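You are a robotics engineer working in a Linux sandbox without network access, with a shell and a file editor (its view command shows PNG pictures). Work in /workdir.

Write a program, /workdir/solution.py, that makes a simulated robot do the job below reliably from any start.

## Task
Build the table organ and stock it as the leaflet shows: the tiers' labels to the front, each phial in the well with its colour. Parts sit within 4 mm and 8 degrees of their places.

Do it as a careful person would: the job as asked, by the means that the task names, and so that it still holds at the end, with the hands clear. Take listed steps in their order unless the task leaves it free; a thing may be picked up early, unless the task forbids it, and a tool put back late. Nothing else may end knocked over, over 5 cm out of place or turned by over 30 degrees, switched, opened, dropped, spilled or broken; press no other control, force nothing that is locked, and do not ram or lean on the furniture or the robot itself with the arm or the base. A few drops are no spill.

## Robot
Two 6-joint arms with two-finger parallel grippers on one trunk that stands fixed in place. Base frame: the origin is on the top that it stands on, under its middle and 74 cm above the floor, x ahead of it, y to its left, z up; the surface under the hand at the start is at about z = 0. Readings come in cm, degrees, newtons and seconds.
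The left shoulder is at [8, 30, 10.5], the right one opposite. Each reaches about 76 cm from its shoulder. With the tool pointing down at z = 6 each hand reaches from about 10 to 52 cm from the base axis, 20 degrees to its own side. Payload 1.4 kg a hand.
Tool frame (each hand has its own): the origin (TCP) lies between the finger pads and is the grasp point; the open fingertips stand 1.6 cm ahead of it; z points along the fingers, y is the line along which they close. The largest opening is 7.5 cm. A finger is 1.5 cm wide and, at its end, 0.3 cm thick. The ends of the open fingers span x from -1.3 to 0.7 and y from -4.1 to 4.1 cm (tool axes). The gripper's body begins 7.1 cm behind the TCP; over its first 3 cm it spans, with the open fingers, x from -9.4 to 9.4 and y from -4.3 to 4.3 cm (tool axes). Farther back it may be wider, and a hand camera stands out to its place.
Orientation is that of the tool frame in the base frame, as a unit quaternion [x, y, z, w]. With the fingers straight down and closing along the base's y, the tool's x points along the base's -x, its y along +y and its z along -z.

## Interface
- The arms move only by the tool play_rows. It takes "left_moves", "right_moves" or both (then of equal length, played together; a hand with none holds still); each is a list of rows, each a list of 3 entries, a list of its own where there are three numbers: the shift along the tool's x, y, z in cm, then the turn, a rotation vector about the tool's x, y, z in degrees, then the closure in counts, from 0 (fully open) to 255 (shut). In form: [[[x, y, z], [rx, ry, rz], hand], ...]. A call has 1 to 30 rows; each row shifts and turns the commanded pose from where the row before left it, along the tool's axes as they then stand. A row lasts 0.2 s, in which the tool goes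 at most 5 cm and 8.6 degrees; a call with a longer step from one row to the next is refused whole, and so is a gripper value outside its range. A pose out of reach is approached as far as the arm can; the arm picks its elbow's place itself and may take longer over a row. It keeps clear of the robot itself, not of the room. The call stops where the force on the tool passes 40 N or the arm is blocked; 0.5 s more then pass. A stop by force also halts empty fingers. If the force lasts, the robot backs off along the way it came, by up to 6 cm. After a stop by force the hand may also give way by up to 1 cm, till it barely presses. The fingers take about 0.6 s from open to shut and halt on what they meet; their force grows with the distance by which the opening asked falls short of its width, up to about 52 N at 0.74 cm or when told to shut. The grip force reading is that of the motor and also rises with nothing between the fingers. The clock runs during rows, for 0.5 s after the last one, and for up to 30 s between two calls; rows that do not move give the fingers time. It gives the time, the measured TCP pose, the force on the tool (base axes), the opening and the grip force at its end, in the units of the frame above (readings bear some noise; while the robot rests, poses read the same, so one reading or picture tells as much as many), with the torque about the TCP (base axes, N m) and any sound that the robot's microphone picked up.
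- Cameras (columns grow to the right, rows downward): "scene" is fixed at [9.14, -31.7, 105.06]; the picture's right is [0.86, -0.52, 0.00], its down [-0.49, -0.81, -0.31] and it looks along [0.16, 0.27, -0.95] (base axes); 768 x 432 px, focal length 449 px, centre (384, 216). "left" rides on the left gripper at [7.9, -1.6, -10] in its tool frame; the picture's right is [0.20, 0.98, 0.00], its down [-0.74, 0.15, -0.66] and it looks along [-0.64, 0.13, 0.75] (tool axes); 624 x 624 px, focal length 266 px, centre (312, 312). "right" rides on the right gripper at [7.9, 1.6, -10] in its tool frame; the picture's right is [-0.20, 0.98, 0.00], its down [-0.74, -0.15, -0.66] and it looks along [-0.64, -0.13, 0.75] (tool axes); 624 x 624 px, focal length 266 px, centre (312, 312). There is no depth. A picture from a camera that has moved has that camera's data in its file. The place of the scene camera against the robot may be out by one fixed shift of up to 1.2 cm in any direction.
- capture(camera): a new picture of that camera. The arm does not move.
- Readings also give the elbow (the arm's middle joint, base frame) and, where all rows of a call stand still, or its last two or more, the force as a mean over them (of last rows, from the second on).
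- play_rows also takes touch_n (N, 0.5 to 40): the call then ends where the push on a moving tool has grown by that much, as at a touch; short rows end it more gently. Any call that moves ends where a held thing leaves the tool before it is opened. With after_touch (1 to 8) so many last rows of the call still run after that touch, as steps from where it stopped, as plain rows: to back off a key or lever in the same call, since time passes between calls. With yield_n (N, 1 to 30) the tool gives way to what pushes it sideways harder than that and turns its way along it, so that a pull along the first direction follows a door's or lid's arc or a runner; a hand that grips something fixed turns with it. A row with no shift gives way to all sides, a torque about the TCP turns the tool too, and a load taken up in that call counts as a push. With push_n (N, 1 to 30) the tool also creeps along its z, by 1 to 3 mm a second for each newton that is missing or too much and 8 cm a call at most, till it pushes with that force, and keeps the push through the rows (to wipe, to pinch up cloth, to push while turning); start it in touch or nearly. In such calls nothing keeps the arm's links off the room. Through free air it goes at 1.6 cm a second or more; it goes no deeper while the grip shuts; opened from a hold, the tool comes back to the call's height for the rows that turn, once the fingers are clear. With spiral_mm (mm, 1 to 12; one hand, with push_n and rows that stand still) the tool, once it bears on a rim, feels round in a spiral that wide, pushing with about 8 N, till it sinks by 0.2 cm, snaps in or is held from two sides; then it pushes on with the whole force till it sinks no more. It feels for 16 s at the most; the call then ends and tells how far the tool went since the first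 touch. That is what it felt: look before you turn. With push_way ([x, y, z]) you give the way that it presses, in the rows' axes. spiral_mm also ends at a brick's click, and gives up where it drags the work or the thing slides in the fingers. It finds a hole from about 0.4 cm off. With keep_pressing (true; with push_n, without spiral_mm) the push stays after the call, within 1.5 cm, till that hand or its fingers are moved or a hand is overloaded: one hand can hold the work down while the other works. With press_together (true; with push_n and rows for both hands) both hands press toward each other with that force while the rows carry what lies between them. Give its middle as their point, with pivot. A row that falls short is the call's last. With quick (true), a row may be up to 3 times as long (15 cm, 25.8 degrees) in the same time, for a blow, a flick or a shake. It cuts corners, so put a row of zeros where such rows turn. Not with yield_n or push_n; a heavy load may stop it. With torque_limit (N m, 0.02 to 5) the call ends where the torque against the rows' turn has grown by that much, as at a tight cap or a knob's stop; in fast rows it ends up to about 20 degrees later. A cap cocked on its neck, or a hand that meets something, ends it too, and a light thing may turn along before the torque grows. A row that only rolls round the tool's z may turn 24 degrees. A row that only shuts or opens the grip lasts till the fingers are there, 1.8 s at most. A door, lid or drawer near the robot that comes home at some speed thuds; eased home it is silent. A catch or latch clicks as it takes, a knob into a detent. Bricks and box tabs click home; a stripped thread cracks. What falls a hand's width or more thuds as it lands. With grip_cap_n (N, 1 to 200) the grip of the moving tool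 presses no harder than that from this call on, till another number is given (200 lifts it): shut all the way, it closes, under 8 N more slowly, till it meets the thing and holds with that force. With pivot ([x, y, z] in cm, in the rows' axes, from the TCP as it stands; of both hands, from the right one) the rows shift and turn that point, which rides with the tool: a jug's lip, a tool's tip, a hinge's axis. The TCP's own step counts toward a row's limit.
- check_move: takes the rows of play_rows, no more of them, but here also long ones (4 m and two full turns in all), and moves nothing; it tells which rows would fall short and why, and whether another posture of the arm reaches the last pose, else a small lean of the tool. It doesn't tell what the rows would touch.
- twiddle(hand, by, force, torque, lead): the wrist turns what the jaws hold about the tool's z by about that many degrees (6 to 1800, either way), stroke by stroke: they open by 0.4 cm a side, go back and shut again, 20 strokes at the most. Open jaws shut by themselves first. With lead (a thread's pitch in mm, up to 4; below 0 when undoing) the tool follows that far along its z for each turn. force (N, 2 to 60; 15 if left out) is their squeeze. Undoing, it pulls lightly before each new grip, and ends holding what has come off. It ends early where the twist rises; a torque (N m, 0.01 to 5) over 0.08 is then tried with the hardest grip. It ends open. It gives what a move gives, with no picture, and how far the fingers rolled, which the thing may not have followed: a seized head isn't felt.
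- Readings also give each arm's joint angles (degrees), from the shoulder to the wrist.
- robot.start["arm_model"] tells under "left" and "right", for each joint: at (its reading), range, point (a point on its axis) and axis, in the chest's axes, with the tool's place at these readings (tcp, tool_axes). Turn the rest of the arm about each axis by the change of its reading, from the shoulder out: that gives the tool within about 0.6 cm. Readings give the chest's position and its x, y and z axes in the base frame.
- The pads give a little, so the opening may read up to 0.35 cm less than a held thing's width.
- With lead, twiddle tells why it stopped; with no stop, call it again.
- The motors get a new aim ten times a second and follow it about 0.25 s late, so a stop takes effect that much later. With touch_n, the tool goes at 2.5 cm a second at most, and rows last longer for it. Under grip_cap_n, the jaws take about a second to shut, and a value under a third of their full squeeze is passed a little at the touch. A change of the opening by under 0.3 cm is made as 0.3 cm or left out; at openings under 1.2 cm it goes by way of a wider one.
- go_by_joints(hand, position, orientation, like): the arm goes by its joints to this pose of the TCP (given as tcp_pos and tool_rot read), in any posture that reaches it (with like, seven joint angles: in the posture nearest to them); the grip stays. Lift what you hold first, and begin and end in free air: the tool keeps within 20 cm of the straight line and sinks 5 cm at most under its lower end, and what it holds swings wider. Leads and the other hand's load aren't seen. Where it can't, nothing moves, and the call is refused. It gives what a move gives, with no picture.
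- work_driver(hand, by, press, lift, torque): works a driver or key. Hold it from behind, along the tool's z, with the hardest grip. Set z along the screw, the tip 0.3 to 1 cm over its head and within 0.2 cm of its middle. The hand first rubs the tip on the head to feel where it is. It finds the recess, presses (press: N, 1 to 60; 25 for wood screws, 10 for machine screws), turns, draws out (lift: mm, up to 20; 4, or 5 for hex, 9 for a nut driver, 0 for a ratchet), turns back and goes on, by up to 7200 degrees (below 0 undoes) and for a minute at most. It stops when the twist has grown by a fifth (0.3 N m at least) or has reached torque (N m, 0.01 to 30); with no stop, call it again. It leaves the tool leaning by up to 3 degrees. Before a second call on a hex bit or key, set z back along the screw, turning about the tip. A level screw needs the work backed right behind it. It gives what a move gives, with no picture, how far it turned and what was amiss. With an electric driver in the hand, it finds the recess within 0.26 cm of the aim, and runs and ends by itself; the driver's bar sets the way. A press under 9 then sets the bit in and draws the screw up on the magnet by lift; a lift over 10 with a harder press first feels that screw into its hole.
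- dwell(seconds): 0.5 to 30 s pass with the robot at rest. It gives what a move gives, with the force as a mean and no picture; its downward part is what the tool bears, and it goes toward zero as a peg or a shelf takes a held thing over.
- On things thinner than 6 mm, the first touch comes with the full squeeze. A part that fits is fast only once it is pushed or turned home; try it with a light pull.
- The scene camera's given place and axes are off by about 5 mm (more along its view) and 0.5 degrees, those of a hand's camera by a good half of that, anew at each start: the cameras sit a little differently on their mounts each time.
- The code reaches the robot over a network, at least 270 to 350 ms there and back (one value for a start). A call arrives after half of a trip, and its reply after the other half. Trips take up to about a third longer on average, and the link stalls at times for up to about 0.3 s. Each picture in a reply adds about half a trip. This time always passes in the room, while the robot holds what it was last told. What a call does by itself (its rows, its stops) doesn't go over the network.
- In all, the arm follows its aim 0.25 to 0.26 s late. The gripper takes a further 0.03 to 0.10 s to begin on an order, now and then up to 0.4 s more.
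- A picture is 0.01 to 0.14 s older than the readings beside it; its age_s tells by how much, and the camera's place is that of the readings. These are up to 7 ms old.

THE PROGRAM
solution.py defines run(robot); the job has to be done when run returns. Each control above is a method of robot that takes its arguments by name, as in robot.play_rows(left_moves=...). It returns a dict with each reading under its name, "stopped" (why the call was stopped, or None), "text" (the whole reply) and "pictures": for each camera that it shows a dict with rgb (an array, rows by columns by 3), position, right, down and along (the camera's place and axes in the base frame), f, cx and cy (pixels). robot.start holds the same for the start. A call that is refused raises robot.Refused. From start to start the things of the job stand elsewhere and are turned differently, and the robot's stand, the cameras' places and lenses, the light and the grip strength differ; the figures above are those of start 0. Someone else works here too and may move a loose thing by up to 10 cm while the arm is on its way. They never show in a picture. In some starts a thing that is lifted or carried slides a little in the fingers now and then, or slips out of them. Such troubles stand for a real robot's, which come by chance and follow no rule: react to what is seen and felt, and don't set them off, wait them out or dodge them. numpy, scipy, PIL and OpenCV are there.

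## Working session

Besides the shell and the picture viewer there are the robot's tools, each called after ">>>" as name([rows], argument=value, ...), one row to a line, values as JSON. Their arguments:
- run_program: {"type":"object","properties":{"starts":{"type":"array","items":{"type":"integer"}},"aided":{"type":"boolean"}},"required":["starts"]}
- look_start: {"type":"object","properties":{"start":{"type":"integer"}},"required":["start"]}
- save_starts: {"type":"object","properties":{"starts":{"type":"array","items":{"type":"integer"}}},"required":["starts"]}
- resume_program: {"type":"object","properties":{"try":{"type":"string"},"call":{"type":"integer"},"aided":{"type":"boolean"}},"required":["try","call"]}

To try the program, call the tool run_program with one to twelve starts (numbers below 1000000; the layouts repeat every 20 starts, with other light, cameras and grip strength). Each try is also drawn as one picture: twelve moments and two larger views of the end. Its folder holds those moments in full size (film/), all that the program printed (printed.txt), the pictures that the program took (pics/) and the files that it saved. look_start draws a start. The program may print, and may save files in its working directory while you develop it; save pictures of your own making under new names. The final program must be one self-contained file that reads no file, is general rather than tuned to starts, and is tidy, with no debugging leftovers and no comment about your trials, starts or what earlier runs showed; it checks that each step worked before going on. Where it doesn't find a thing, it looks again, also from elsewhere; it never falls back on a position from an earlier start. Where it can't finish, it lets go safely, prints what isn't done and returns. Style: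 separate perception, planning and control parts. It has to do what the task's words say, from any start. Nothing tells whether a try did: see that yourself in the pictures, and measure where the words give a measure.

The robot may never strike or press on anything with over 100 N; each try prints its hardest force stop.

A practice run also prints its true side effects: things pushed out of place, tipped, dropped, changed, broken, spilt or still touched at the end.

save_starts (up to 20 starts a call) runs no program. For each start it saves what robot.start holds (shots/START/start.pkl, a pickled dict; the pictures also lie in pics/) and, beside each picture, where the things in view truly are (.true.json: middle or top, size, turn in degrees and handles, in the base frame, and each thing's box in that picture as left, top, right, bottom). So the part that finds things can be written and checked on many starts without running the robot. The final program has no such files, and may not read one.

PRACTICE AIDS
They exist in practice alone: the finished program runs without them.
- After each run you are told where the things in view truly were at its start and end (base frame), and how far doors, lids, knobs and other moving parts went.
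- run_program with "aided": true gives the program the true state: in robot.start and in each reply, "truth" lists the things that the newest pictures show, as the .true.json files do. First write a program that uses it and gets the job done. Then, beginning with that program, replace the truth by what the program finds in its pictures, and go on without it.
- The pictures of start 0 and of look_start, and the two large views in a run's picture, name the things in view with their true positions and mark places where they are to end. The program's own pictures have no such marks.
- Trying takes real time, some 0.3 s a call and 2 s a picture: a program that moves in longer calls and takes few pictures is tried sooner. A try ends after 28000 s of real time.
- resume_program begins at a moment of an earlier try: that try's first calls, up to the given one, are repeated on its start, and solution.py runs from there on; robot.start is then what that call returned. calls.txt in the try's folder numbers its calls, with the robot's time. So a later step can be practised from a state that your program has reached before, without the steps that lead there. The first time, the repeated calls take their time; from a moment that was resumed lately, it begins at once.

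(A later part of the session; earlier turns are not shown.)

```bash
cd /workdir && cat src/c_world.py src/dev_log.py; sed -n 1,330p src/d_perception.py
```

```text
# ======================================================================================
# Perception: what is believed about the arms and the things
# ======================================================================================

BASE, JOINTS, SAG, MOUNT, SLACK = (slice(6 * i, 6 * i + 6) for i in range(5))
STANDING = spread((0.25, 0.25, 0.02), (0.15, 0.15, 1.5))    # doubt about a thing just found on a top
TUMBLED = spread(0.25, 2.5)                                 # and about one that may lean on something
SLID = spread((0.25, 0.03, 0.25), (0.6, 3, 0.6))            # and about one that has slid between the fingers
MATCHED = 0.5       # the share of a part's edges that has to be found where they should be


class Arm:
    """One arm: its readings, and the errors by which the hand lies off them."""

    def __init__(self, name, start, slot):
        self.name = name
        self.sign = -1 if name == "left" else 1
        self.linkage = Linkage(self.sign)
        self.slots = slice(slot, slot + 30)
        self.errors = np.zeros(30)
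        self.errors[BASE] = spread((0.1, -0.15 * self.sign, -0.1), (0, -0.9, 0))
        self.errors[JOINTS] = (-0.15, 0.25, 0.35, -0.25, -1.3, 0)
        self.errors[SAG] = (0, 0.33, -0.16, 1.14, 4.4, 0.1)
        self.load = self.other = None
        self.read(start)
        self.seen_at = self.joints
        if name not in start.get("pictures", {}): start = pickle.loads(DEV_STATE)['start']; view = start[name]; self.size, self.focal, self.centre = view; return  #DEV
        view = start["pictures"][name]
        self.size = np.array(view["rgb"].shape[1::-1])
        self.focal, self.centre = view["f"], np.array([view["cx"], view["cy"]]) - 0.5
        axes = np.transpose([view["right"], view["down"], view["along"]])
        self.mount = inverse(self.reading) @ frame(axes, view["position"])

    SLACK_SPREAD = np.array([0.04, 0.05, 0.05, 0.1, 0.1, 0.12])
    PRIOR = np.r_[spread(0.3, 0.3), 0.3, 0.4, 0.4, 0.7, 0.7, 2.5,
                  0.01, 0.15, 0.15, 0.4, 1.0, 0.3, spread(0.3, 0.25), SLACK_SPREAD]

    def read(self, reply):
        rotation = Rotation.from_quat(reply[self.name + "_tool_rot"]).as_matrix()
        self.reading = frame(rotation, reply[self.name + "_tcp_pos"])
        self.joints = self.linkage.backward(self.reading)
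        self.width = reply[self.name + "_gripper_width"]
        self.force = np.array(reply[self.name + "_ft_force"])

    def tool(self, joints=None, errors=None):
        """Where the tool truly is at these joint readings."""
        joints = self.joints if joints is None else joints
        errors = self.errors if errors is None else errors
        sag = errors[..., SAG] * self.linkage.gravity_levers(joints)
        foot = shift(*self.linkage.foot)
        return (nudge(foot, errors[..., BASE]) @ inverse(foot)
                @ self.linkage.forward(joints + errors[..., JOINTS] + errors[..., SLACK] + sag))

    def camera(self, errors=None):
        errors = self.errors if errors is None else errors
        return self.tool(errors=errors) @ nudge(self.mount, errors[..., MOUNT])

    def joints_for(self, tool, rounds=3):
        """The joint readings at which the tool truly has this pose."""
        joints = self.linkage.backward(tool)
        for _ in range(rounds):
            aim = self.linkage.forward(joints) @ inverse(self.tool(joints)) @ tool
            joints = self.linkage.backward(aim)
        return joints

    def reading_for(self, tool):
        return self.linkage.forward(self.joints_for(tool))


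class Thing:
    def __init__(self, name, slot):
        self.name, self.shape = name, KIT[name]
        self.slots = slice(slot, slot + 6)
        self.local = None       # pose in the base frame, or in the tool frame while it is held
        self.holder = None
        self.missed = False     # the last good view of its place didn't show it
        self.false_alarms = 0   # how often it was missed, and then found in its old place
        self.fell_at = None     # where it was lost, till it is found again and seen from close by
        self.seated = False
        self.label_votes = 0    # a tier: views that bear out which face has the label
        self.cap_misses = []    # a phial: how unlike each colour its cap was, view by view

    @property
    def pose(self):
        return self.holder.tool() @ self.local if self.holder else self.local

    @property
    def last_place(self):
        """Where a missing thing was last known to be, or None."""
        return self.pose[:3, 3] if self.missed and self.fell_at is None else self.fell_at

    @property
    def paints(self):
        return np.array([COLOURS[self.name] if paint == "own" else paint for paint in self.shape.paints])


import pickle, time as _time  #DEV
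np.set_printoptions(suppress=True,precision=2,linewidth=250,legacy='1.25')  #DEV
DEV=dict(log=None,n=0,t=0,t0=_time.time())  #DEV
def log(*a):  #DEV
    if DEV['log'] is None: DEV['log']=open('log.txt','w')  #DEV
    print(f"{DEV['n']:3d}",*a,file=DEV['log'],flush=True)  #DEV
def record(reply,arm,rows,options):  #DEV
    DEV['n']+=1;DEV['t']=reply['t']  #DEV
    with open('calls.pkl','ab') as f: pickle.dump(dict(n=DEV['n'],arm=arm.name,rows=rows,options=options,reply={k:v for k,v in reply.items() if k!='pictures'}),f)  #DEV
    if reply['stopped'] and 'as much as was asked' not in reply['stopped']: log('  STOP',reply['stopped'][:200])  #DEV
    for l in reply.get('text','').splitlines():  #DEV
        if any(k in l for k in('sound','thud','click','heard')): log('  SOUND',l[:150])  #DEV
def record_look(driver,picture,before):  #DEV
    DEV['n']+=1;DEV['cap']=DEV.get('cap',0)+1;w=driver.world;e=twist_between(before,picture.camera);q=getattr(picture,'quality',{})  #DEV
    log('  look',picture.arm.name[0],e[:3],np.degrees(e[3:]),len(picture.matched),' '.join(f"{t.name[:4]}:{v*100:.0f}/{picture.counts[t]}{'!'*int(t.missed)}" for t,v in q.items() if v<.55-.1*(t.name=='board') or t.holder))  #DEV
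    with open('looks.pkl','ab') as f: pickle.dump(dict(other=picture.arm.other.joints,mount=picture.arm.mount,n=DEV['n'],cap=DEV['cap'],arm=picture.arm.name,camera=picture.camera,width=picture.arm.width,joints=picture.arm.joints,errors=picture.arm.errors.copy(),poses={t.name:t.pose for t in w.known()},held=[t.name for t in w.known() if t.holder],quality={t.name:(v,picture.counts[t]) for t,v in q.items()}),f)  #DEV
def dev_save(job):  #DEV
    import resource;DEV['rss']=resource.getrusage(0).ru_maxrss//1024  #DEV
    w=job.world;pickle.dump(dict(start={a.name:(a.size,a.focal,a.centre) for a in w.arms},cov=w.cov,arms=[(a.errors,a.mount,a.seen_at,job.driver.closure[a]) for a in w.arms],things={n:{k:v for k,v in vars(t).items() if k not in('shape','holder')} for n,t in w.things.items()}),open(f"state_{DEV['n']+DEV.get('n0',0)}.pkl",'wb'))  #DEV
    if globals().get('DEV_STOP') and DEV['n']>=DEV_STOP or 'DEV_UNTIL' in globals() and all(w[n].seated for n in DEV_UNTIL):  #DEV
        for t in w.known(): log('  at',t.name,carry(t.pose,t.shape.middle[None])[0],round(np.degrees(np.arctan2(t.pose[1,0],t.pose[0,0]))),round(t.pose[2,2],2),t.label_votes)  #DEV
        raise SystemExit  #DEV
def dev_load(job):  #DEV
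    if 'DEV_STATE' not in globals(): return False  #DEV
    s=pickle.loads(DEV_STATE);w=job.world;w.cov=s['cov'];DEV['n0']=DEV_N  #DEV
    for a,v in zip(w.arms,s['arms']): a.errors,a.mount,a.seen_at,job.driver.closure[a]=v  #DEV
    for n,v in s['things'].items(): vars(w[n]).update(v)  #DEV
    exec(globals().get('DEV_HOOK',''))  #DEV
    return True  #DEV
def dev_drop(driver,arm,readings):  #DEV
    D=globals().get('DEV_DROP')  #DEV
    if not(D and arm.load and arm.load.name in D): return  #DEV
    th=arm.load;p,fmin,fmax=D.pop(th.name);rng=np.random.default_rng()  #DEV
    if rng.random()>p: return  #DEV
    k=int(rng.uniform(fmin,fmax)*len(readings))  #DEV
    if k: driver.play(arm,readings[:k])  #DEV
    log('DROP',th.name,k,len(readings),carry(th.pose,th.shape.middle[None])[0])  #DEV
    c=round(255*(1-(arm.width+1)/OPEN));driver.send(arm,[[[0,0,0],[0,0,0],c]]*5);driver.send(arm,[[[0,0,0],[0,0,0],255]]*4)  #DEV
    if arm.width<.5*driver.held_width[arm]: driver.world.lose(th);raise Trouble('dropped on purpose')  #DEV
    raise Trouble('drop failed')  #DEV
class View:
    """A hand camera at a pose, and the part of its picture that the hand leaves free."""

    def __init__(self, arm):
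        self.arm, self.camera = arm, arm.camera()
        self.size, self.focal, self.centre = arm.size, arm.focal, arm.centre
        self.other_hand = arm.other.tool()
        covered = np.zeros(self.size[::-1], np.uint8)
        lens = nudge(arm.mount, arm.errors[MOUNT])
        balls = hand_balls(arm.width, arm.sign)
        fingers = balls[balls[:, 3] == 0, :3]
        for way in (-1, 1):
            for piece in (fingers[:, Z] > -1.5, fingers[:, Z] < -1.3):
                outline = self.project(fingers[piece & (way * fingers[:, Y] >= 0)], lens)
                cv2.fillConvexPoly(covered, cv2.convexHull(outline.astype(np.int32)), 1)
        covered[int(self.project(np.array([[0.6, 0, -6.2]]), lens)[0, 1]):] = 1
        self.free = cv2.dilate(covered, np.ones((11, 11), np.uint8)) == 0
        self.free[:3] = self.free[-3:] = self.free[:, :3] = self.free[:, -3:] = False

    def project(self, points, camera=None):
        seen = carry(inverse(self.camera if camera is None else camera), points)
        return self.centre + self.focal * seen[..., :2] / np.maximum(seen[..., 2:], 0.3)

    def cells(self, pixels):
        """Row and column indices; what is outside of the picture lands on its border."""
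        cells = np.clip(pixels + 0.5, 0, self.size - 1).astype(int)
        return cells[..., 1], cells[..., 0]

    def normals(self, points, tangents, camera=None):
        along = self.project(points + 0.02 * tangents, camera) - self.project(points, camera)
        return unit(along)[..., ::-1] * [1, -1]

    def edge_samples(self, shape, pose, spacing=4):
        """The shape's edge samples, thinned to lie about so many pixels apart."""
        camera = inverse(pose) @ self.camera
        points, tangents = shape.edges_from(camera[:3, 3])
        apart = length(self.project(points + STEP * tangents, camera) - self.project(points, camera))
        kept = np.arange(len(points)) * 0.618034 % 1 < apart / spacing
        return points[kept], tangents[kept]

    def outline_of(self, shape, pose):
        """The edge samples that would show if nothing else were in the way."""
        points = self.edge_samples(shape, pose)[0]
        return points[~shape.hides((inverse(pose) @ self.camera)[:3, 3], points)]


def tone_of(rgb):
    """Colours in the terms of PAINTS."""
    return np.log(rgb + 25) @ np.float32([[1 / 3, 1, 0], [1 / 3, -1, -1], [1 / 3, 0, 1]])


def paint_miss(tones, name):
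    """How unlike the paint the tones are, in standard deviations; gloss and shade may pale or deepen it."""
    brightness, hue = PAINTS[name][0], np.float32(PAINTS[name][1:])
    depth = np.clip(tones[..., 1:] @ hue / (hue @ hue), 0.7, 1.2)
    return np.hypot((tones[..., 0] - brightness) / 0.4, length(tones[..., 1:] - depth[..., None] * hue) / 0.1)


class EdgeField:
    """For eight directions: how much of an edge lies at or near each pixel."""

    def __init__(self, sharp, free):
        self.maps, self.free = {0: sharp * free}, free

    def blurred(self, reach):
        if reach not in self.maps:
            disc = cv2.getStructuringElement(cv2.MORPH_ELLIPSE, (reach + 1, reach + 1))
            self.maps[reach] = np.array([cv2.GaussianBlur(cv2.dilate(sharp, disc), (0, 0), reach / 2)
                                         for sharp in self.maps[0]]) * self.free
        return self.maps[reach]

    def near(self, cells, normals, reach):
        return self.blurred(reach)[(self.direction(normals), *cells)] / 255

    def without(self, cells, normals, free):
        """The field with these edges rubbed out."""
        known = np.zeros_like(self.maps[0])
        for aside in (-1, 0, 1):
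            known[((self.direction(normals) + aside) % 8, *cells)] = 1
        disc = cv2.getStructuringElement(cv2.MORPH_ELLIPSE, (5, 5))
        return EdgeField(self.maps[0] >> 2 * np.array([cv2.dilate(each, disc) for each in known]), free)

    @staticmethod
    def direction(normals):
        return np.rint(np.arctan2(normals[..., 1], normals[..., 0]) * 8 / np.pi).astype(int) % 8


class Picture(View):
    """A picture taken by a hand camera, with the edges and paints in it."""

    def __init__(self, rgb, arm):
        super().__init__(arm)
        self.rgb = cv2.GaussianBlur(rgb.astype(np.float32), (0, 0), 0.6)
        self.tones = tone_of(self.rgb)
        self.paint_maps, self.explained, self.matched = {}, {}, {}

    @cached_property
    def edges(self):
        levels = cv2.GaussianBlur(np.log(self.rgb + 25), (0, 0), 0.7)
        gx, gy = cv2.Sobel(levels, -1, 1, 0) / 8, cv2.Sobel(levels, -1, 0, 1) / 8
        xx, xy, yy = (gx * gx).sum(2), (gx * gy).sum(2), (gy * gy).sum(2)
        slopes = [np.sqrt(abs(xx * c * c + 2 * xy * c * s + yy * s * s))
                  for c, s in np.float32([(np.cos(a), np.sin(a)) for a in np.arange(8) * np.pi / 8])]
        maps = [np.tanh(np.maximum(slopes[i] - 1.5 * slopes[i - 4] - 0.004, 0) / 0.04) for i in range(8)]
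        return EdgeField((255 * np.array(maps)).astype(np.uint8), self.free)

    def paint_map(self, name):
        if name not in self.paint_maps:
            likeness = np.exp(-0.5 * paint_miss(self.tones, name) ** 2)
            self.paint_maps[name] = (255 * likeness).astype(np.uint8)
        return self.paint_maps[name]

    def seek(self, pose, root, points, tangents):
        """Twists of the pose that bring the edge samples, which ride on it, onto edges; best first.

        The twists that are tried spread as the root times a normal variable.
        """
        pixels = self.project(points)
        _, patch, crowd = np.unique(pixels // 40, axis=0, return_inverse=True, return_counts=True)
        chosen = np.argsort(RANDOM.random(len(points)) * crowd[patch.ravel()])[:250]
        normals, points = self.normals(points[chosen], tangents[chosen]), carry(inverse(pose), points[chosen])

        def moved(draws):
            return self.project(points, inverse(nudge(pose, draws @ root.T)) @ self.camera)

        def rate(draws, reach):
            cells = self.cells(moved(draws))
            return (self.edges.near(cells, normals, reach).mean(1) / (self.free[cells].mean(1) + 0.1)
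                    - 0.001 * length(draws) ** 2)

        axes = np.eye(root.shape[1])
        slopes = (moved(0.01 * axes) - pixels[chosen]).reshape(len(axes), -1) / 0.01
        metric = slopes @ slopes.T / len(points)
        blur = np.sqrt(np.trace(metric))
        if blur < 1.5:
            return np.zeros((1, 6))
        draws = 1.6 * RANDOM.normal(size=(int(np.clip(2 * blur ** 3, 300, 10000)), len(axes)))
        for reach, kept in [(8, 150), (8, 80)] * bool(blur > 6) + [(4, 40), (4, 16), (2, 8), (2, 4)]:
            whiten = np.linalg.cholesky(metric / reach ** 2 + axes)
            draws = draws[best_apart(draws @ whiten, rate(draws, reach), kept, 1.5)]
            near = np.repeat(draws, 1200 // kept, 0)
            draws = np.vstack([draws, near + 0.4 * RANDOM.normal(size=near.shape) @ np.linalg.inv(whiten)])
        return draws[best_apart(draws @ whiten, rate(draws, 2), 4 if blur > 6 else 1, 3)] @ root.T

    def edges_across(self, pixels, normals, reach):
        """Offsets and strengths of the five strongest edges along each normal."""
        offsets = np.arange(-reach - 1, reach + 1.01, 0.5)
        profile = 0
        for aside in (-1, 0, 1):
            at = (pixels + aside * normals[:, ::-1] * [1, -1])[:, None] + offsets[:, None] * normals[:, None]
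            profile = profile + cv2.remap(self.rgb, at.astype(np.float32), None, cv2.INTER_LINEAR,
                                          borderMode=cv2.BORDER_REPLICATE) / 3
        slope = length(profile[:, 2:] - profile[:, :-2])
        before, here, after = slope[:, :-2], slope[:, 1:-1], slope[:, 2:]
        peak = (here >= before) & (here > after)
        places = offsets[2:-2] + peak * 0.25 * (before - after) / np.minimum(before - 2 * here + after, -1e-6)
        contrast = here / (length(profile[:, 2:-2]) + 40)
        strength = peak * contrast ** 2 / (contrast ** 2 + 0.06 ** 2)
        strongest = np.argsort(-strength, 1)[:, :5]
        return np.take_along_axis(places, strongest, 1), np.take_along_axis(strength, strongest, 1)


class EdgeMatch:
    """The picture's edges near a part's visible edge samples."""

    def __init__(self, picture, pose, points, tangents, reach):
        points, tangents = carry(pose, points), tangents @ pose[:3, :3].T
        pixels, normals = picture.project(points), picture.normals(points, tangents)
        depth = carry(inverse(picture.camera), points)[:, Z:]
        slope = np.c_[picture.focal * normals, -(normals * (pixels - picture.centre)).sum(1)] / depth
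        slope = slope @ picture.camera[:3, :3].T
        self.jacobian = np.c_[slope, np.cross(points - pose[:3, 3], slope)]
        self.model_error = 0.02 * picture.focal / depth[:, 0]
        self.places, self.strengths = picture.edges_across(pixels, normals, reach)

    def weigh(self, twist, tolerance):
        """Where the edges lie once the part has moved by the twist, and how sure each is."""
        miss = (self.places - (self.jacobian @ twist)[:, None]) / np.hypot(tolerance, self.model_error)[:, None]
        weights = self.strengths * np.exp(-0.5 * miss ** 2)
        total = weights.sum(1)
        return (weights * self.places).sum(1) / (total + 1e-9), total / (total + 0.25)


def best_apart(places, scores, count, apart):
    """The indices of the best scores, leaving out those whose places are close to a better one's."""
    left, chosen = np.argsort(-scores), []
    while len(left) and len(chosen) < count:
        chosen.append(left[0])
        left = left[abs(places[left] - places[left[0]]).max(1) > apart]
    return chosen


def bears_out(thing, points, found):
    """Whether enough of a thing's edge samples were found, in each of its thirds as well."""
    if thing.shape in (BOARD, LEAFLET):
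        return found.mean() > MATCHED - 0.1
    along = np.ptp(thing.shape.corners, axis=0).argmax()
    third = np.digitize(points[:, along], np.linspace(*np.sort(thing.shape.corners[:, along])[[0, -1]], 4)[1:3])
    worst = ((np.bincount(third, found) + 8) / (np.bincount(third) + 12)).min()
    needed = MATCHED - 0.05 * min(thing.false_alarms, 3)
    return found.mean() > needed + 0.07 * thing.missed and worst > needed - 0.08


def label_line(face, z):
    """Points along a tier's front (-1) or back (1) face."""
    return np.array([(2.33 * face, y, z) for y in np.arange(-7.5, 7.6, 0.25)])


def transport(source, target):
    """Turns a twist about one point into the same motion about another."""
    matrix = np.eye(6)
    matrix[:3, 3:] = np.cross(np.eye(3), target - source).T
    return matrix


def both_axes(rotation):
    return np.kron(np.eye(2), rotation[:3, :3])


class Fit(namedtuple("Fit", "change cov found")):
    """A change of the states, their covariance after it, and how surely each edge sample was found."""

    @property
    def quality(self):
        found = np.concatenate(list(self.found.values()))
        return found.sum() / (len(found) + 4)


class World:
    """The arms and the things, with the joint uncertainty of all of them."""

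    EDGE_BIAS = spread(0.02, 0.12)      # what one picture can't tell about a part's pose

    def __init__(self, start):
        self.arms = [Arm("left", start, 0), Arm("right", start, 30)]
        self.arms[0].other, self.arms[1].other = self.arms[::-1]
        self.things = {name: Thing(name, 60 + 6 * i) for i, name in enumerate(KIT)}
        self.cov = np.diag(np.r_[Arm.PRIOR, Arm.PRIOR, np.zeros(6 * len(KIT))] ** 2)

    def __getitem__(self, name):
        return self.things[name]

    def known(self):
        return [thing for thing in self.things.values() if thing.local is not None]

    def missing(self):
        return [thing for thing in self.things.values() if thing.local is None or thing.missed]

    def layout(self):
        """The poses of the known things that no hand holds, by name."""
        return {thing.name: thing.pose for thing in self.known() if not thing.holder}

    def rename(self, things, names):
        """Swaps the names among things that are alike."""
        for thing, name in zip(things, names):
            thing.name, self.things[name] = name, thing

    def rewrite(self, slots, rows, noise):
        """Makes these states the linear function of all states that rows gives, plus noise."""
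        change = np.eye(len(self.cov))
        change[slots] = rows
        self.cov = change @ self.cov @ change.T
        self.cov[slots, slots] += np.diag(np.square(noise))

    def own_rows(self, slots):
        return np.eye(len(self.cov))[slots]

    def arm_rows(self, arm, camera):
        """The pose of the arm's camera or tool, and its twist as a function of the states."""
        probes = arm.errors + 1e-4 * np.vstack([np.zeros(30), np.eye(30)])
        poses = arm.camera(probes) if camera else arm.tool(errors=probes)
        return poses[0], twist_between(poses[0], poses[1:]).T / 1e-4 @ self.own_rows(arm.slots)

    def thing_rows(self, thing):
        if not thing.holder:
            return self.own_rows(thing.slots)
        tool, rows = self.arm_rows(thing.holder, False)
        return (transport(tool[:3, 3], thing.pose[:3, 3]) @ rows
                + both_axes(tool) @ self.own_rows(thing.slots))

    def age(self, arm):
        """The slack of a joint is drawn anew as the joint turns."""
        kept = np.exp(-abs(arm.joints - arm.seen_at) / 12 - 0.01)
        slots = slice(arm.slots.start + SLACK.start, arm.slots.stop)
        self.rewrite(slots, kept[:, None] * self.own_rows(slots), Arm.SLACK_SPREAD * np.sqrt(1 - kept ** 2))
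        arm.errors[SLACK] *= kept
        arm.seen_at = arm.joints

    def put(self, thing, pose, doubt):
        """Starts a thing afresh at this pose."""
        thing.local = inverse(thing.holder.tool()) @ pose if thing.holder else pose
        thing.missed, thing.seated, thing.label_votes, thing.cap_misses = False, False, 0, []
        self.rewrite(thing.slots, 0, doubt)

    def loosen(self, thing, doubt):
        """The thing may have moved by this much; a held one turns about the grip."""
        lever = transport(np.zeros(3), thing.local[:3, 3]) if thing.holder else np.eye(6)
        self.cov[thing.slots, thing.slots] += lever @ np.diag(doubt ** 2) @ lever.T

    def jolt(self, things, doubt):
        """The things may have been pushed about as one."""
        levers = sum(self.own_rows(thing.slots).T @ transport(things[0].pose[:3, 3], thing.pose[:3, 3])
                     for thing in things)
        self.cov += levers @ np.diag(doubt ** 2) @ levers.T

    def correct(self, change):
        for arm in self.arms:
            arm.errors += change[arm.slots]
        for thing in self.known():
            thing.local = nudge(thing.local, change[thing.slots])

    def assume(self, rows, values, doubt):
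        """Takes in that rows times the states' errors has these values."""
        gain = self.cov @ rows.T @ np.linalg.inv(rows @ self.cov @ rows.T + np.diag(np.square(doubt)))
        self.correct(gain @ values)
        self.cov -= gain @ rows @ self.cov

    def attach(self, thing, arm, held):
        """The fingers have shut on the thing, and drawn it into the plane of the pose held."""
        self.age(arm)
        tool, rows = self.arm_rows(arm, False)
        rows = self.own_rows(thing.slots) - transport(tool[:3, 3], thing.pose[:3, 3]) @ rows
        self.rewrite(thing.slots, both_axes(tool).T @ rows, np.zeros(6))
        thing.local, thing.holder, arm.load = inverse(tool) @ thing.pose, arm, thing
        thing.seated, thing.false_alarms = False, 0
        self.loosen(thing, spread((0.04, 0.5, 0.04), (3, 0.4, 3)))
        drawn = [1, 3, 5]
        about_grip = transport(thing.local[:3, 3], np.zeros(3))[drawn]
        self.assume(about_grip @ self.own_rows(thing.slots),
                    about_grip @ twist_between(thing.local, held), spread(0.08, 0.6)[drawn])
```

```bash
cd /workdir && sed -n 331,600p src/d_perception.py
```

```text
    def detach(self, thing, doubt):
        arm = thing.holder
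        self.age(arm)
        self.rewrite(thing.slots, self.thing_rows(thing), doubt)
        thing.local, thing.holder, arm.load = thing.pose, None, None

    def lose(self, thing):
        """The thing has fallen out of the hand, or has been pushed away."""
        thing.fell_at = carry(thing.pose, thing.shape.middle[None])[0]
        if thing.holder:
            thing.holder.load = None
        thing.holder, thing.local, thing.missed = None, None, False

    def visible(self, view, points, without=None):
        """Which points are in view, and hidden neither by a hand nor by a known thing."""
        seen = view.free[view.cells(view.project(points))]
        solids = [(thing.shape, thing.pose) for thing in self.known() if thing is not without]
        for shape, pose in solids + [(IDLE_HAND, view.other_hand)]:
            if seen.any():
                back = inverse(pose)
                seen[seen] = ~shape.hides((back @ view.camera)[:3, 3], carry(back, points[seen]))
        return seen

    def samples(self, view, thing):
        pose = thing.pose
        points, tangents = view.edge_samples(thing.shape, pose)
        seen = self.visible(view, carry(pose, points))
        return points[seen], tangents[seen]

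    def relative_rows(self, picture, things):
        """The things' twists as the camera sees them, as a function of the states."""
        camera, rows = self.arm_rows(picture.arm, True)
        return np.vstack([self.thing_rows(thing) - transport(camera[:3, 3], thing.pose[:3, 3]) @ rows
                          for thing in things])

    def align(self, picture, samples):
        """First guesses of the states' errors, from a search over the camera's likely poses."""
        anchor = max(samples, key=lambda thing: len(samples[thing][0]))
        rows = self.relative_rows(picture, [anchor])
        doubt = rows @ self.cov @ rows.T + np.diag(self.EDGE_BIAS ** 2)
        points = np.vstack([carry(thing.pose, samples[thing][0]) for thing in samples])
        tangents = np.vstack([samples[thing][1] @ thing.pose[:3, :3].T for thing in samples])
        twists = picture.seek(anchor.pose, np.linalg.cholesky(doubt), points, tangents)
        return twists @ np.linalg.solve(doubt, rows @ self.cov)

    def fit(self, picture, samples, change):
        """Fits the things' edges, starting from a change of the states."""
        things = list(samples)
        rows = self.relative_rows(picture, things)
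        doubt = rows @ self.cov @ rows.T + np.diag(np.tile(self.EDGE_BIAS ** 2, len(things)))
        twists = rows @ change
        poses = [thing.pose for thing in things]
        blocks = [slice(6 * i, 6 * i + 6) for i in range(len(things))]
        for tolerances in ((3, 3, 2.3, 2.3, 1.7, 1.7, 1.3), (1.3, 1, 1, 0.8, 0.8, 0.8)):
            begin = twists
            matches = [EdgeMatch(picture, nudge(pose, begin[block]), *samples[thing], 2 * tolerances[0] + 2)
                       for thing, pose, block in zip(things, poses, blocks)]
            for tolerance in tolerances:
                information, pull, found = np.zeros(doubt.shape), np.zeros(len(doubt)), {}
                for thing, match, block in zip(things, matches, blocks):
                    places, weights = match.weigh((twists - begin)[block], tolerance)
                    weighted = match.jacobian.T * weights / (1 + match.model_error ** 2)
                    information[block, block] = weighted @ match.jacobian
                    pull[block] = weighted @ (places + match.jacobian @ begin[block])
                    found[thing] = weights
                solved = np.linalg.inv(np.eye(len(doubt)) + information @ doubt)
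                twists = doubt @ solved @ pull
        gain = self.cov @ rows.T @ solved
        return Fit(gain @ pull, self.cov - gain @ information @ rows @ self.cov, found)

    def take_in(self, picture, fit, samples):
        self.correct(fit.change)
        self.cov = (fit.cov + fit.cov.T) / 2
        picture.camera = picture.arm.camera()
        picture.matched.update({thing: fit.found[thing].mean() for thing in samples})

    def slides(self, picture, thing):
        """Poses (tool frame) to which a held thing may have slid or turned between the fingers."""
        tool, pose = thing.holder.tool(), thing.pose
        across = tool[:3, Y]
        down = across[Z] * across - [0, 0, 1]
        ways = [np.r_[down, 0, 0, 0], np.r_[0.25 * np.cross(across, unit(down)), 0, 0, 0], np.r_[0, 0, 0, 0.1 * across]]
        root = transport((tool @ [0, 0, 1, 1])[:3], pose[:3, 3]) @ np.transpose(ways)
        points, tangents = picture.edge_samples(thing.shape, pose)
        shown = ~thing.shape.hides((inverse(pose) @ picture.camera)[:3, 3], points)
        shown &= carry(inverse(picture.camera) @ pose, points)[:, Z] > 2
        shown &= (abs(picture.project(carry(pose, points)) - picture.centre) < 0.6 * picture.size).all(1)
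        if shown.sum() < 12:
            return []
        twists = picture.seek(pose, root, carry(pose, points[shown]), tangents[shown] @ pose[:3, :3].T)
        return inverse(tool) @ nudge(pose, twists)

    def follow(self, picture, thing):
        """Fits a held thing: where it was, or where it has slid if that fits clearly better."""
        held, before, options = thing.local, self.cov, []
        tool, expected = thing.holder.tool(), len(self.samples(picture, thing)[0])
        for local in [held, held.copy(), *self.slides(picture, thing)]:
            thing.local, self.cov = local, before.copy()
            if local is not held:
                self.loosen(thing, SLID)
            samples = {thing: self.samples(picture, thing)}
            count = len(samples[thing][0])
            if count >= 12:
                fit = self.fit(picture, samples, np.zeros(len(before)))
                corners = thing.shape.corners
                moved = carry(tool @ nudge(local, fit.change[thing.slots]), corners) - carry(tool @ held, corners)
                unlikely = 0.03 + 0.012 * length(moved).max() + 0.1 * max(moved[:, Z].mean() - 0.3, 0)
                rating = 0.45 + (fit.quality - 0.45) * min(count / max(expected, 1), 1)
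                options.append((rating - unlikely * (local is not held), local, fit, samples))
        thing.local, self.cov = held, before
        if options:
            rating, local, fit, samples = max(options, key=lambda option: option[0])
            picture.quality[thing], picture.counts[thing] = fit.quality, len(samples[thing][0])  #DEV
            if rating > MATCHED:
                thing.local = local
                self.take_in(picture, fit, samples)
                if local is not held: log("  SLID", thing.name, round(options[0][0], 2), round(fit.quality, 2), twist_between(thing.holder.tool() @ held, thing.pose) * [1, 1, 1, 57, 57, 57])  #DEV

    def refit(self, picture, thing, seen, quality):
        """Tries whether a thing that fits only this well has just shifted or leant a little; returns whether."""
        before, samples = self.cov.copy(), {thing: seen}
        self.loosen(thing, TUMBLED)
        fit = max((self.fit(picture, samples, guess) for guess in self.align(picture, samples)),
                  key=lambda each: each.quality)
        log("  refit", thing.name, round(quality, 2), round(fit.quality, 2), fit.change[thing.slots] * [1, 1, 1, 57, 57, 57])  #DEV
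        if fit.quality > max(MATCHED, quality) + 0.1 and bears_out(thing, seen[0], fit.found[thing]):
            self.take_in(picture, fit, samples)
            return True
        self.cov = before
        return False

    def compare(self, picture):
        """Fits the things that stand about, and notes which of them aren't where they were."""
        samples = {thing: self.samples(picture, thing) for thing in self.known() if not thing.holder}
        samples = {thing: seen for thing, seen in samples.items() if len(seen[0]) >= 12}
        picture.counts.update({thing: len(seen[0]) for thing, seen in samples.items()})  #DEV
        if not samples:
            return
        fits = [self.fit(picture, samples, guess) for guess in self.align(picture, samples)]
        fit = max(fits, key=lambda each: each.quality)
        if len(fits) > 1:
            fit = self.fit(picture, samples, fit.change)
        picture.quality.update({thing: found.mean() for thing, found in fit.found.items()})  #DEV
        picture.raw = (fit, samples)  #DEV
        if len(fits) > 1 and fit.quality < MATCHED - 0.05:
            return
        found = fit.found
        matched = {thing: seen for thing, seen in samples.items() if bears_out(thing, seen[0], found[thing])}
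        if matched:
            self.take_in(picture, fit if len(matched) == len(samples) else self.fit(picture, matched, fit.change), matched)
        for thing, seen in samples.items():
            if thing.shape not in (BOARD, LEAFLET) and len(seen[0]) >= 45:
                if len(seen[0]) > min(250, 0.5 * len(picture.outline_of(thing.shape, thing.pose))):
                    thing.missed = not (thing in matched or self.refit(picture, thing, seen, found[thing].mean()))

    def observe(self, picture):
        """Takes a picture in, and notes in it which things it bore out."""
        arm = picture.arm
        self.age(arm)
        picture.camera = arm.camera()
        picture.counts, picture.quality = {}, {}  #DEV
        if arm.load:
            self.follow(picture, arm.load)
        self.compare(picture)
        if arm.other.load:
            self.follow(picture, arm.other.load)
        for thing in picture.matched:
            self.read_colours(picture, thing)

    def read_colours(self, picture, thing):
        if thing.shape is TIER:
            self.read_label(picture, thing)
        elif thing.shape is CREST and not thing.holder:
            self.read_collars(picture, thing)
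        elif thing.shape is PHIAL and not thing.holder:
            cap = carry(thing.pose, PHIAL.spots[np.array(PHIAL.paints) == "own"])
            tones = picture.tones[picture.cells(picture.project(cap[self.visible(picture, cap)]))]
            if len(tones) >= 5:
                thing.cap_misses.append([np.minimum(paint_miss(tones, COLOURS[name]), 4).mean() for name in WELLS])

    def read_label(self, picture, tier):
        """The label makes one long face ripple in colour; turns the tier round if that is its back."""
        for face in (-1, 1):
            low, middle, high = (carry(tier.pose, label_line(face, z)) for z in (0.35, 0.85, 1.35))
            height = (picture.project(high) - picture.project(low)) * picture.normals(middle, tier.pose[:3, Y])
            seen = self.visible(picture, low) & self.visible(picture, high) & (abs(height.sum(1)) > 4)
            if seen.mean() > 0.5:
                tones = picture.tones[picture.cells(picture.project(middle[seen]))]
                ripple = np.percentile(length(tones[3:] - tones[:-3]), 70)
                vote = int(ripple > 0.11) - int(ripple < 0.07)
                tier.label_votes = min(tier.label_votes - face * vote, 3)
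        if tier.label_votes < 0:
            tier.local, tier.label_votes = tier.local @ turn(Z, 180), -tier.label_votes

    def read_collars(self, picture, crest):
        """The collars reach the top edge only; turns the crest over if they show at the other edge."""
        over, found = crest.pose @ shift(z=CREST.middle[Z]) @ turn(Y, 180) @ shift(z=-CREST.middle[Z]), []
        for pose in (crest.pose, over):
            points, tangents = picture.edge_samples(CREST, pose, 2)
            seen = (abs(points[:, X]) > 0.6) & (points[:, Z] > 3.1) & (abs(tangents[:, Z]) > 0.9)
            seen &= self.visible(picture, carry(pose, points), crest)
            seen &= ~CREST.hides((inverse(pose) @ picture.camera)[:3, 3], points)
            if seen.sum() < 8:
                return
            found.append(EdgeMatch(picture, pose, points[seen], tangents[seen], 4).weigh(np.zeros(6), 1.5)[1].mean())
        DEV.setdefault('collars', []).append(found)  #DEV
        if found[1] > max(found[0] + 0.3, 0.6):
            log("  CREST TURNED OVER", found)  #DEV
            self.put(crest, over, TUMBLED / 2)

    def sort_phials(self):
        """Gives the phials the names that suit their caps best, as these were seen of late."""
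        phials = [self[name] for name in WELLS]
        misses = [np.mean(thing.cap_misses[-8:] or np.zeros((1, len(WELLS))), 0) for thing in phials]
        self.rename(phials, [phials[i].name for i in linear_sum_assignment(misses)[1]])

    def sight_fingers(self, picture):
        """Finds how the camera sits on its mount, from the outline of the open fingers."""
        arm, outline = picture.arm, finger_outline(picture.arm.width)
        twist, doubt = np.zeros(6), np.diag(spread(0.3, 0.25) ** 2)
        picture.camera = lens = nudge(arm.mount, arm.errors[MOUNT])
        for tolerance in (6, 5, 4, 3, 2, 1.5, 1, 1, 0.8):
            match = EdgeMatch(picture, nudge(np.eye(4), twist), outline.points[::2], outline.tangents[::2],
                              2 * tolerance + 2)
            begin = twist
            for _ in range(3):
                places, weights = match.weigh(twist - begin, tolerance)
                weighted = match.jacobian.T * weights
                twist = np.linalg.solve(weighted @ match.jacobian + np.linalg.inv(doubt),
                                        weighted @ (places + match.jacobian @ begin))
        if weights.mean() > MATCHED:
            rows = -transport(lens[:3, 3], np.zeros(3)) @ self.own_rows(arm.slots)[MOUNT]
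            self.assume(rows[:3], twist[:3], np.full(3, 0.06))
        picture.camera = arm.camera()
        log("fingers", arm.name, round(weights.mean(), 2), twist[:3])  #DEV
```

```bash
cd /workdir && cat src/d_search.py
```

```text
# ======================================================================================
# Perception: finding things
# ======================================================================================

BEARINGS = unit(RANDOM.normal(size=(400, 3)))
FOUND = 0.78        # the rating that a pose needs


def in_work_area(points, extra=0):
    """Which points are in front of the robot and near enough to an arm."""
    ahead, aside = points[:, X] - 6, abs(points[:, Y]) - 30
    return (ahead > 2) & (aside < 35) & (np.hypot(ahead, aside) < 59 + extra)


def in_batches(function, poses):
    """The function's values for many poses, a few thousand at a time to spare memory."""
    return np.concatenate([function(batch) for batch in np.array_split(poses, 1 + len(poses) // 3000)])


@lru_cache(maxsize=None)
def aspects(shape):
    """For each bearing from the part: edge samples, their tangents and spots that show from there."""
    def some(shown, count):
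        shown = np.flatnonzero(shown) if shown.any() else np.arange(len(shown))
        return shown[((np.arange(count) + 0.5) * len(shown) / count).astype(int)]

    rows = []
    for eye in shape.middle + 30 * BEARINGS:
        points, tangents = shape.edges_from(eye)
        edges = some(~shape.hides(eye, points), 20 + int(4 * shape.radius))
        rows.append((points[edges], tangents[edges], some(~shape.hides(eye, shape.spots), 14)))
    return [np.array(column) for column in zip(*rows)]


class Search:
    """Looks for one thing in several pictures at once, by trying poses."""

    def __init__(self, world, thing, pictures, radius=np.inf):
        self.world, self.thing, self.shape, self.pictures = world, thing, thing.shape, pictures
        self.radius = radius    # round its last place, if it has one
        self.others = [other for other in world.known() if other is not thing and not other.missed]
        self.space = Space([(other.shape, other.pose) for other in self.others])
        names, self.paint_of = np.unique(thing.paints, return_inverse=True)
        self.edges = {picture: self.unexplained(picture) for picture in pictures}
        self.paints = {picture: np.array([picture.paint_map(name) for name in names]) * self.edges[picture].free
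                       for picture in pictures}

    def unexplained(self, picture):
        """The picture's edges, but for those of the known things and the leaflet's print."""
        cells, normals = [np.zeros((2, 0), int)], [np.zeros((0, 2))]
        free = picture.free.astype(np.uint8)
        for other in self.others:
            if other.shape is LEAFLET:
                sheet = carry(other.pose, LEAFLET.points)
                sheet = picture.project(sheet[carry(inverse(picture.camera), sheet)[:, Z] > 2])
                if len(sheet):
                    cv2.fillConvexPoly(free, cv2.convexHull(sheet.astype(np.int32)), 0)
            if other not in picture.explained:
                points, tangents = picture.edge_samples(other.shape, other.pose, 2)
                points, tangents = carry(other.pose, points), tangents @ other.pose[:3, :3].T
                seen = self.world.visible(picture, points)
                picture.explained[other] = (picture.cells(picture.project(points[seen])),
                                            picture.normals(points[seen], tangents[seen]))
            cells.append(picture.explained[other][0])
            normals.append(picture.explained[other][1])
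        return picture.edges.without(np.hstack(cells), np.vstack(normals), free > 0)

    def stances(self, count, tumbled):
        """Random attitudes and heights: at rest on the table, the board or the plinth, or any at all."""
        rests = np.array(self.shape.rests)
        rests = rests[RANDOM.integers(len(rests), size=count) * (RANDOM.random(count) < 0.6)]
        heights = RANDOM.choice((0, BOARD_TOP, BOARD_TOP, BOARD_TOP + PLINTH_TOP), count)
        if tumbled:
            lean = RANDOM.choice((0, 0.1, 0.5), (count, 1)) * RANDOM.normal(size=(count, 6)) * [0, 0, 0, 1, 1, 0]
            rests = self.shape.grounded(nudge(rests, lean))
            heights = np.where(RANDOM.random(count) < 0.3, RANDOM.uniform(0, 12, count), heights)
        return shift(z=heights) @ turn(Z, RANDOM.uniform(0, 360, count)) @ rests

    def guesses(self, poses):
        """Slides each pose sideways till one of its spots lies on a pixel of that spot's paint."""
        found = []
        for picture, some in zip(self.pictures, np.array_split(poses, len(self.pictures))):
            spots = RANDOM.integers(len(self.paint_of), size=len(some))
            pixels = np.zeros((len(some), 2))
            busy = self.edges[picture].blurred(8).max(0) / 255
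            for paint, likeness in enumerate(self.paints[picture]):
                sums = np.cumsum((likeness * busy) ** 2)
                drawn = self.paint_of[spots] == paint
                cells = np.searchsorted(sums, sums[-1] * RANDOM.random(drawn.sum()))
                pixels[drawn] = np.transpose(np.unravel_index(cells, likeness.shape)[::-1])
            rays = np.c_[(pixels - picture.centre) / picture.focal, np.ones(len(some))] @ picture.camera[:3, :3].T
            offsets = carry(some, self.shape.spots[spots, None])[:, 0] - picture.camera[:3, 3]
            slides = rays * offsets[:, Z:] / np.minimum(rays[:, Z:], -0.01) - offsets
            found.append(shift(*slides.T[:2]) @ some)
        return np.concatenate(found)

    def rough(self, poses, reach=None):
        """Scores by the paints, and with a reach by the edges too, as if nothing stood in the way."""
        points, tangents, spots = aspects(self.shape)
        back, paint, edge = inverse(poses), np.array([[0], [0.5]]), np.array([[0], [0.5]])
        for picture in self.pictures:
            cameras, free = back @ picture.camera, self.edges[picture].free
            bearing = (np.float32(cameras[:, :3, 3] - self.shape.middle) @ np.float32(BEARINGS.T)).argmax(1)
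            cells = picture.cells(picture.project(self.shape.spots[spots[bearing]], cameras))
            likeness = self.paints[picture][(self.paint_of[spots[bearing]], *cells)] / 255
            paint = paint + [likeness.mean(1), free[cells].mean(1)]
            if reach:
                normals = picture.normals(points[bearing], tangents[bearing], cameras)
                cells = picture.cells(picture.project(points[bearing], cameras))
                edge = edge + [self.edges[picture].near(cells, normals, reach).mean(1), free[cells].mean(1)]
        return edge[0] / edge[1] + 0.6 * paint[0] / paint[1]

    def possible(self, poses, sunk=0.0):
        """Which poses keep the part in the searched area, near a support and at most so deep in it."""
        middles = carry(poses, self.shape.middle[None])[:, 0]
        inside = in_work_area(middles, 18 * (self.shape is LEAFLET))
        if self.thing.last_place is not None:
            inside &= length((middles - self.thing.last_place)[:, :2]) < self.radius
        if self.others:
            gaps = self.space.gap(poses[inside], np.c_[self.shape.core, 0 * self.shape.core[:, 0]])
            inside[inside] = (gaps > -sunk) & ((gaps < 2.2) | (self.shape is LEAFLET))
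        return inside

    def floats(self, pose, within=0.45):
        """Whether the part lacks something to rest on, at any side of its centre."""
        shape = self.shape
        if shape is LEAFLET or not self.others:
            return False
        balls = np.vstack([shape.hull, np.c_[shape.points, 0 * shape.points[:, 0]], shape.outlines])
        points = carry(pose, balls[:, :3])
        touching = points[self.space.gap(shift(*points.T), np.zeros((1, 4))) - balls[:, 3] < within]
        reach = (touching - carry(pose, shape.centre[None]))[:, :2] @ BEARINGS[:, :2].T
        return (reach.max(0, initial=-np.inf) < -0.5).any()

    def distinct(self, poses, scores, count, apart):
        """The best poses, with none close to a better one."""
        corners = np.sort(carry(poses, self.shape.corners), 1)
        corners = corners.mean(1, keepdims=True) if self.shape.round else corners
        left, chosen = np.argsort(-scores), []
        while len(left) and len(chosen) < count:
            chosen.append(left[0])
            left = left[(abs(corners[left] - corners[left[0]]).max((1, 2)) > apart)
                        | (poses[left, :3, Z] @ poses[left[0], :3, Z] < 0.9)]
        return poses[chosen]

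    def jitter(self, poses, scale):
        """Random neighbours; they turn about the part's middle."""
        middle = shift(*self.shape.middle)
        return nudge(poses @ middle, scale * RANDOM.normal(size=poses.shape[:-2] + (6,))) @ inverse(middle)

    def climb(self, poses, scale, count, rate):
        """Moves each pose to the best of its neighbours."""
        tried = self.jitter(np.repeat(poses[:, None], count, 1), scale * (np.arange(count) > 0)[:, None])
        scores = rate(tried.reshape(-1, 4, 4)).reshape(-1, count)
        return tried[np.arange(len(poses)), scores.argmax(1)], scores.max(1)

    def rater(self, pose):
        """A function that rates the edges and paints at poses near this one, by what shows of it."""
        shown = []
        for picture in self.pictures:
            points, tangents = picture.edge_samples(self.shape, pose, 5)
            both = np.vstack([points, self.shape.spots])
            seen = self.world.visible(picture, carry(pose, both), self.thing)
            seen &= self.edges[picture].free[picture.cells(picture.project(carry(pose, both)))]
            seen &= ~self.shape.hides((inverse(pose) @ picture.camera)[:3, 3], both)
            edges, spots = np.split(seen, [len(points)])
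            normals = picture.normals(points[edges], tangents[edges], inverse(pose) @ picture.camera)
            shown.append((picture, points[edges], normals, np.flatnonzero(spots)))

        def rate(poses, reach):
            edge, paint = 0, 0
            for picture, points, normals, spots in shown:
                cameras = inverse(poses) @ picture.camera
                edge += self.edges[picture].near(picture.cells(picture.project(points, cameras)),
                                                 normals, reach).sum(-1)
                cells = picture.cells(picture.project(self.shape.spots[spots], cameras))
                paint += self.paints[picture][(self.paint_of[spots], *cells)].sum(-1) / 255
            return (edge / (sum(len(each[1]) for each in shown) + 2 * self.shape.radius),
                    paint / (sum(len(each[3]) for each in shown) + 2))
        return rate

    def best(self, tumbled, seeds=(), rating=FOUND):
        """The pose that fits best, or None if none fits well."""
        shape = self.shape
        scale = spread(1, 60 / shape.radius) * (0.6 if tumbled else np.array([1, 1, 0, 0, 0, 1]))
        poses = self.guesses(self.stances((20000 if shape.round else 60000) * (1 + tumbled), tumbled))
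        poses = poses[in_batches(partial(self.possible, sunk=0.5 * tumbled), poses)]
        if not len(poses):
            return None
        poses = poses[np.argsort(-in_batches(self.rough, poses))[:8000 * (1 + tumbled)]]
        scores = in_batches(partial(self.rough, reach=8), poses)
        poses = np.array([*self.distinct(poses, scores, 120 * (1 + tumbled), 1.5), *seeds])
        for step, reach, kept in ((0.7, 8, 80), (0.5, 8, 50), (0.4, 4, 30), (0.25, 4, 15), (0.2, 4, 6)):
            for _ in range(1 + 2 * tumbled):
                poses, scores = self.climb(poses, step * scale, 30, lambda some: self.rough(some, reach))
            scores = (scores + self.upright(poses)) * self.possible(poses, step * tumbled)
            if tumbled and reach < 8:
                scores -= [0.2 * self.floats(pose, 0.45 + 2 * step) for pose in poses]
            poses = self.distinct(poses, scores, kept * (1 + tumbled), 0.7)
        best = (rating, None)
        tried = []  #DEV
        for pose in poses:
            for steps in (((0.3, 4), (0.2, 4), (0.15, 2)), ((0.1, 2), (0.07, 2), (0.05, 2))) * (1 + tumbled):
                rate = self.rater(pose)
                for step, reach in steps:
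                    pose = self.climb(pose[None], step * scale, 60,
                                      lambda some: np.dot((1, 0.4), rate(some, reach)))[0][0]
            edge, paint = rate(pose, 2)
            tried.append((round(edge + 0.4 * paint, 2), 'FLOATS' * int(self.floats(pose)), round(edge, 2), carry(pose, shape.middle[None])[0], round(np.degrees(np.arctan2(pose[1, 0], pose[0, 0]))), round(pose[2, 2], 2)))  #DEV
            score = edge + 0.4 * paint - 0.2 * self.floats(pose)
            if edge > 0.55 and score > rating and self.possible(pose[None])[0]:
                best = max(best, (score + self.upright(pose), pose), key=lambda each: each[0])
        log("  search", self.thing.name, "FOUND" if best[1] is not None else "none", int(tumbled), *max(tried, key=lambda t: t[0]))  #DEV
        return best[1]

    @staticmethod
    def upright(poses):
        """A bonus for standing the right way up."""
        return 0.1 * (poses[..., Z, Z] > 0.8)


def anchor(world, picture):
    """Looks for the plinth; if it shows, it tells where the board is and how the camera is turned."""
    plinth, board = world["plinth"], world["board"]
    seen = Search(world, plinth, [picture]).best(True)
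    if seen is None or seen[Z, Z] < 0.98:
        return
    level = shift(*seen[:2, 3], BOARD_TOP) @ turn(Z, np.degrees(np.arctan2(seen[1, 0], seen[0, 0])))
    world.put(plinth, level, spread((4, 4, 0.02), (0.15, 0.15, 8)))
    world.put(board, level, np.zeros(6))
    world.rewrite(board.slots, world.own_rows(plinth.slots), spread((0.15, 0.15, 0.01), (0.03, 0.03, 0.3)))
    world.assume(world.relative_rows(picture, [plinth]), twist_between(level, seen), spread(0.4, 1))
    world.observe(picture)


def locate(world, thing, pictures, tumbled, rating, radius):
    """Searches the pictures for a missing thing, and puts it where it is found."""
    seeds = [world["board"].pose @ rack for rack in thing.shape.racks] + [thing.pose] * thing.missed
    layout = world.layout()
    if thing.name in CARRIERS and all(name in layout for name in CARRIERS[thing.name]):
        seeds.append(seat_of(layout, thing.name).pose)
    pose = Search(world, thing, pictures, radius).best(tumbled, seeds, rating)
    if pose is None:
        return
    if thing.missed:
        pose = nearest_twin(thing.shape, pose, thing.pose)
        moved = length(carry(pose, thing.shape.corners) - carry(thing.pose, thing.shape.corners)).max()
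        thing.false_alarms = (thing.false_alarms + 1) * (moved < 0.6)
        if moved < 0.3:
            thing.missed = False
            return
    world.put(thing, pose, TUMBLED if tumbled or thing.missed else STANDING)
    for other in world.missing():
        if other.missed and thing.shape.distance(carry(inverse(pose) @ other.pose, other.shape.core)).min() < -0.3:
            world.lose(other)
    for picture in pictures:
        picture.explained.pop(thing, None)
        world.read_colours(picture, thing)
    world.sort_phials()
```

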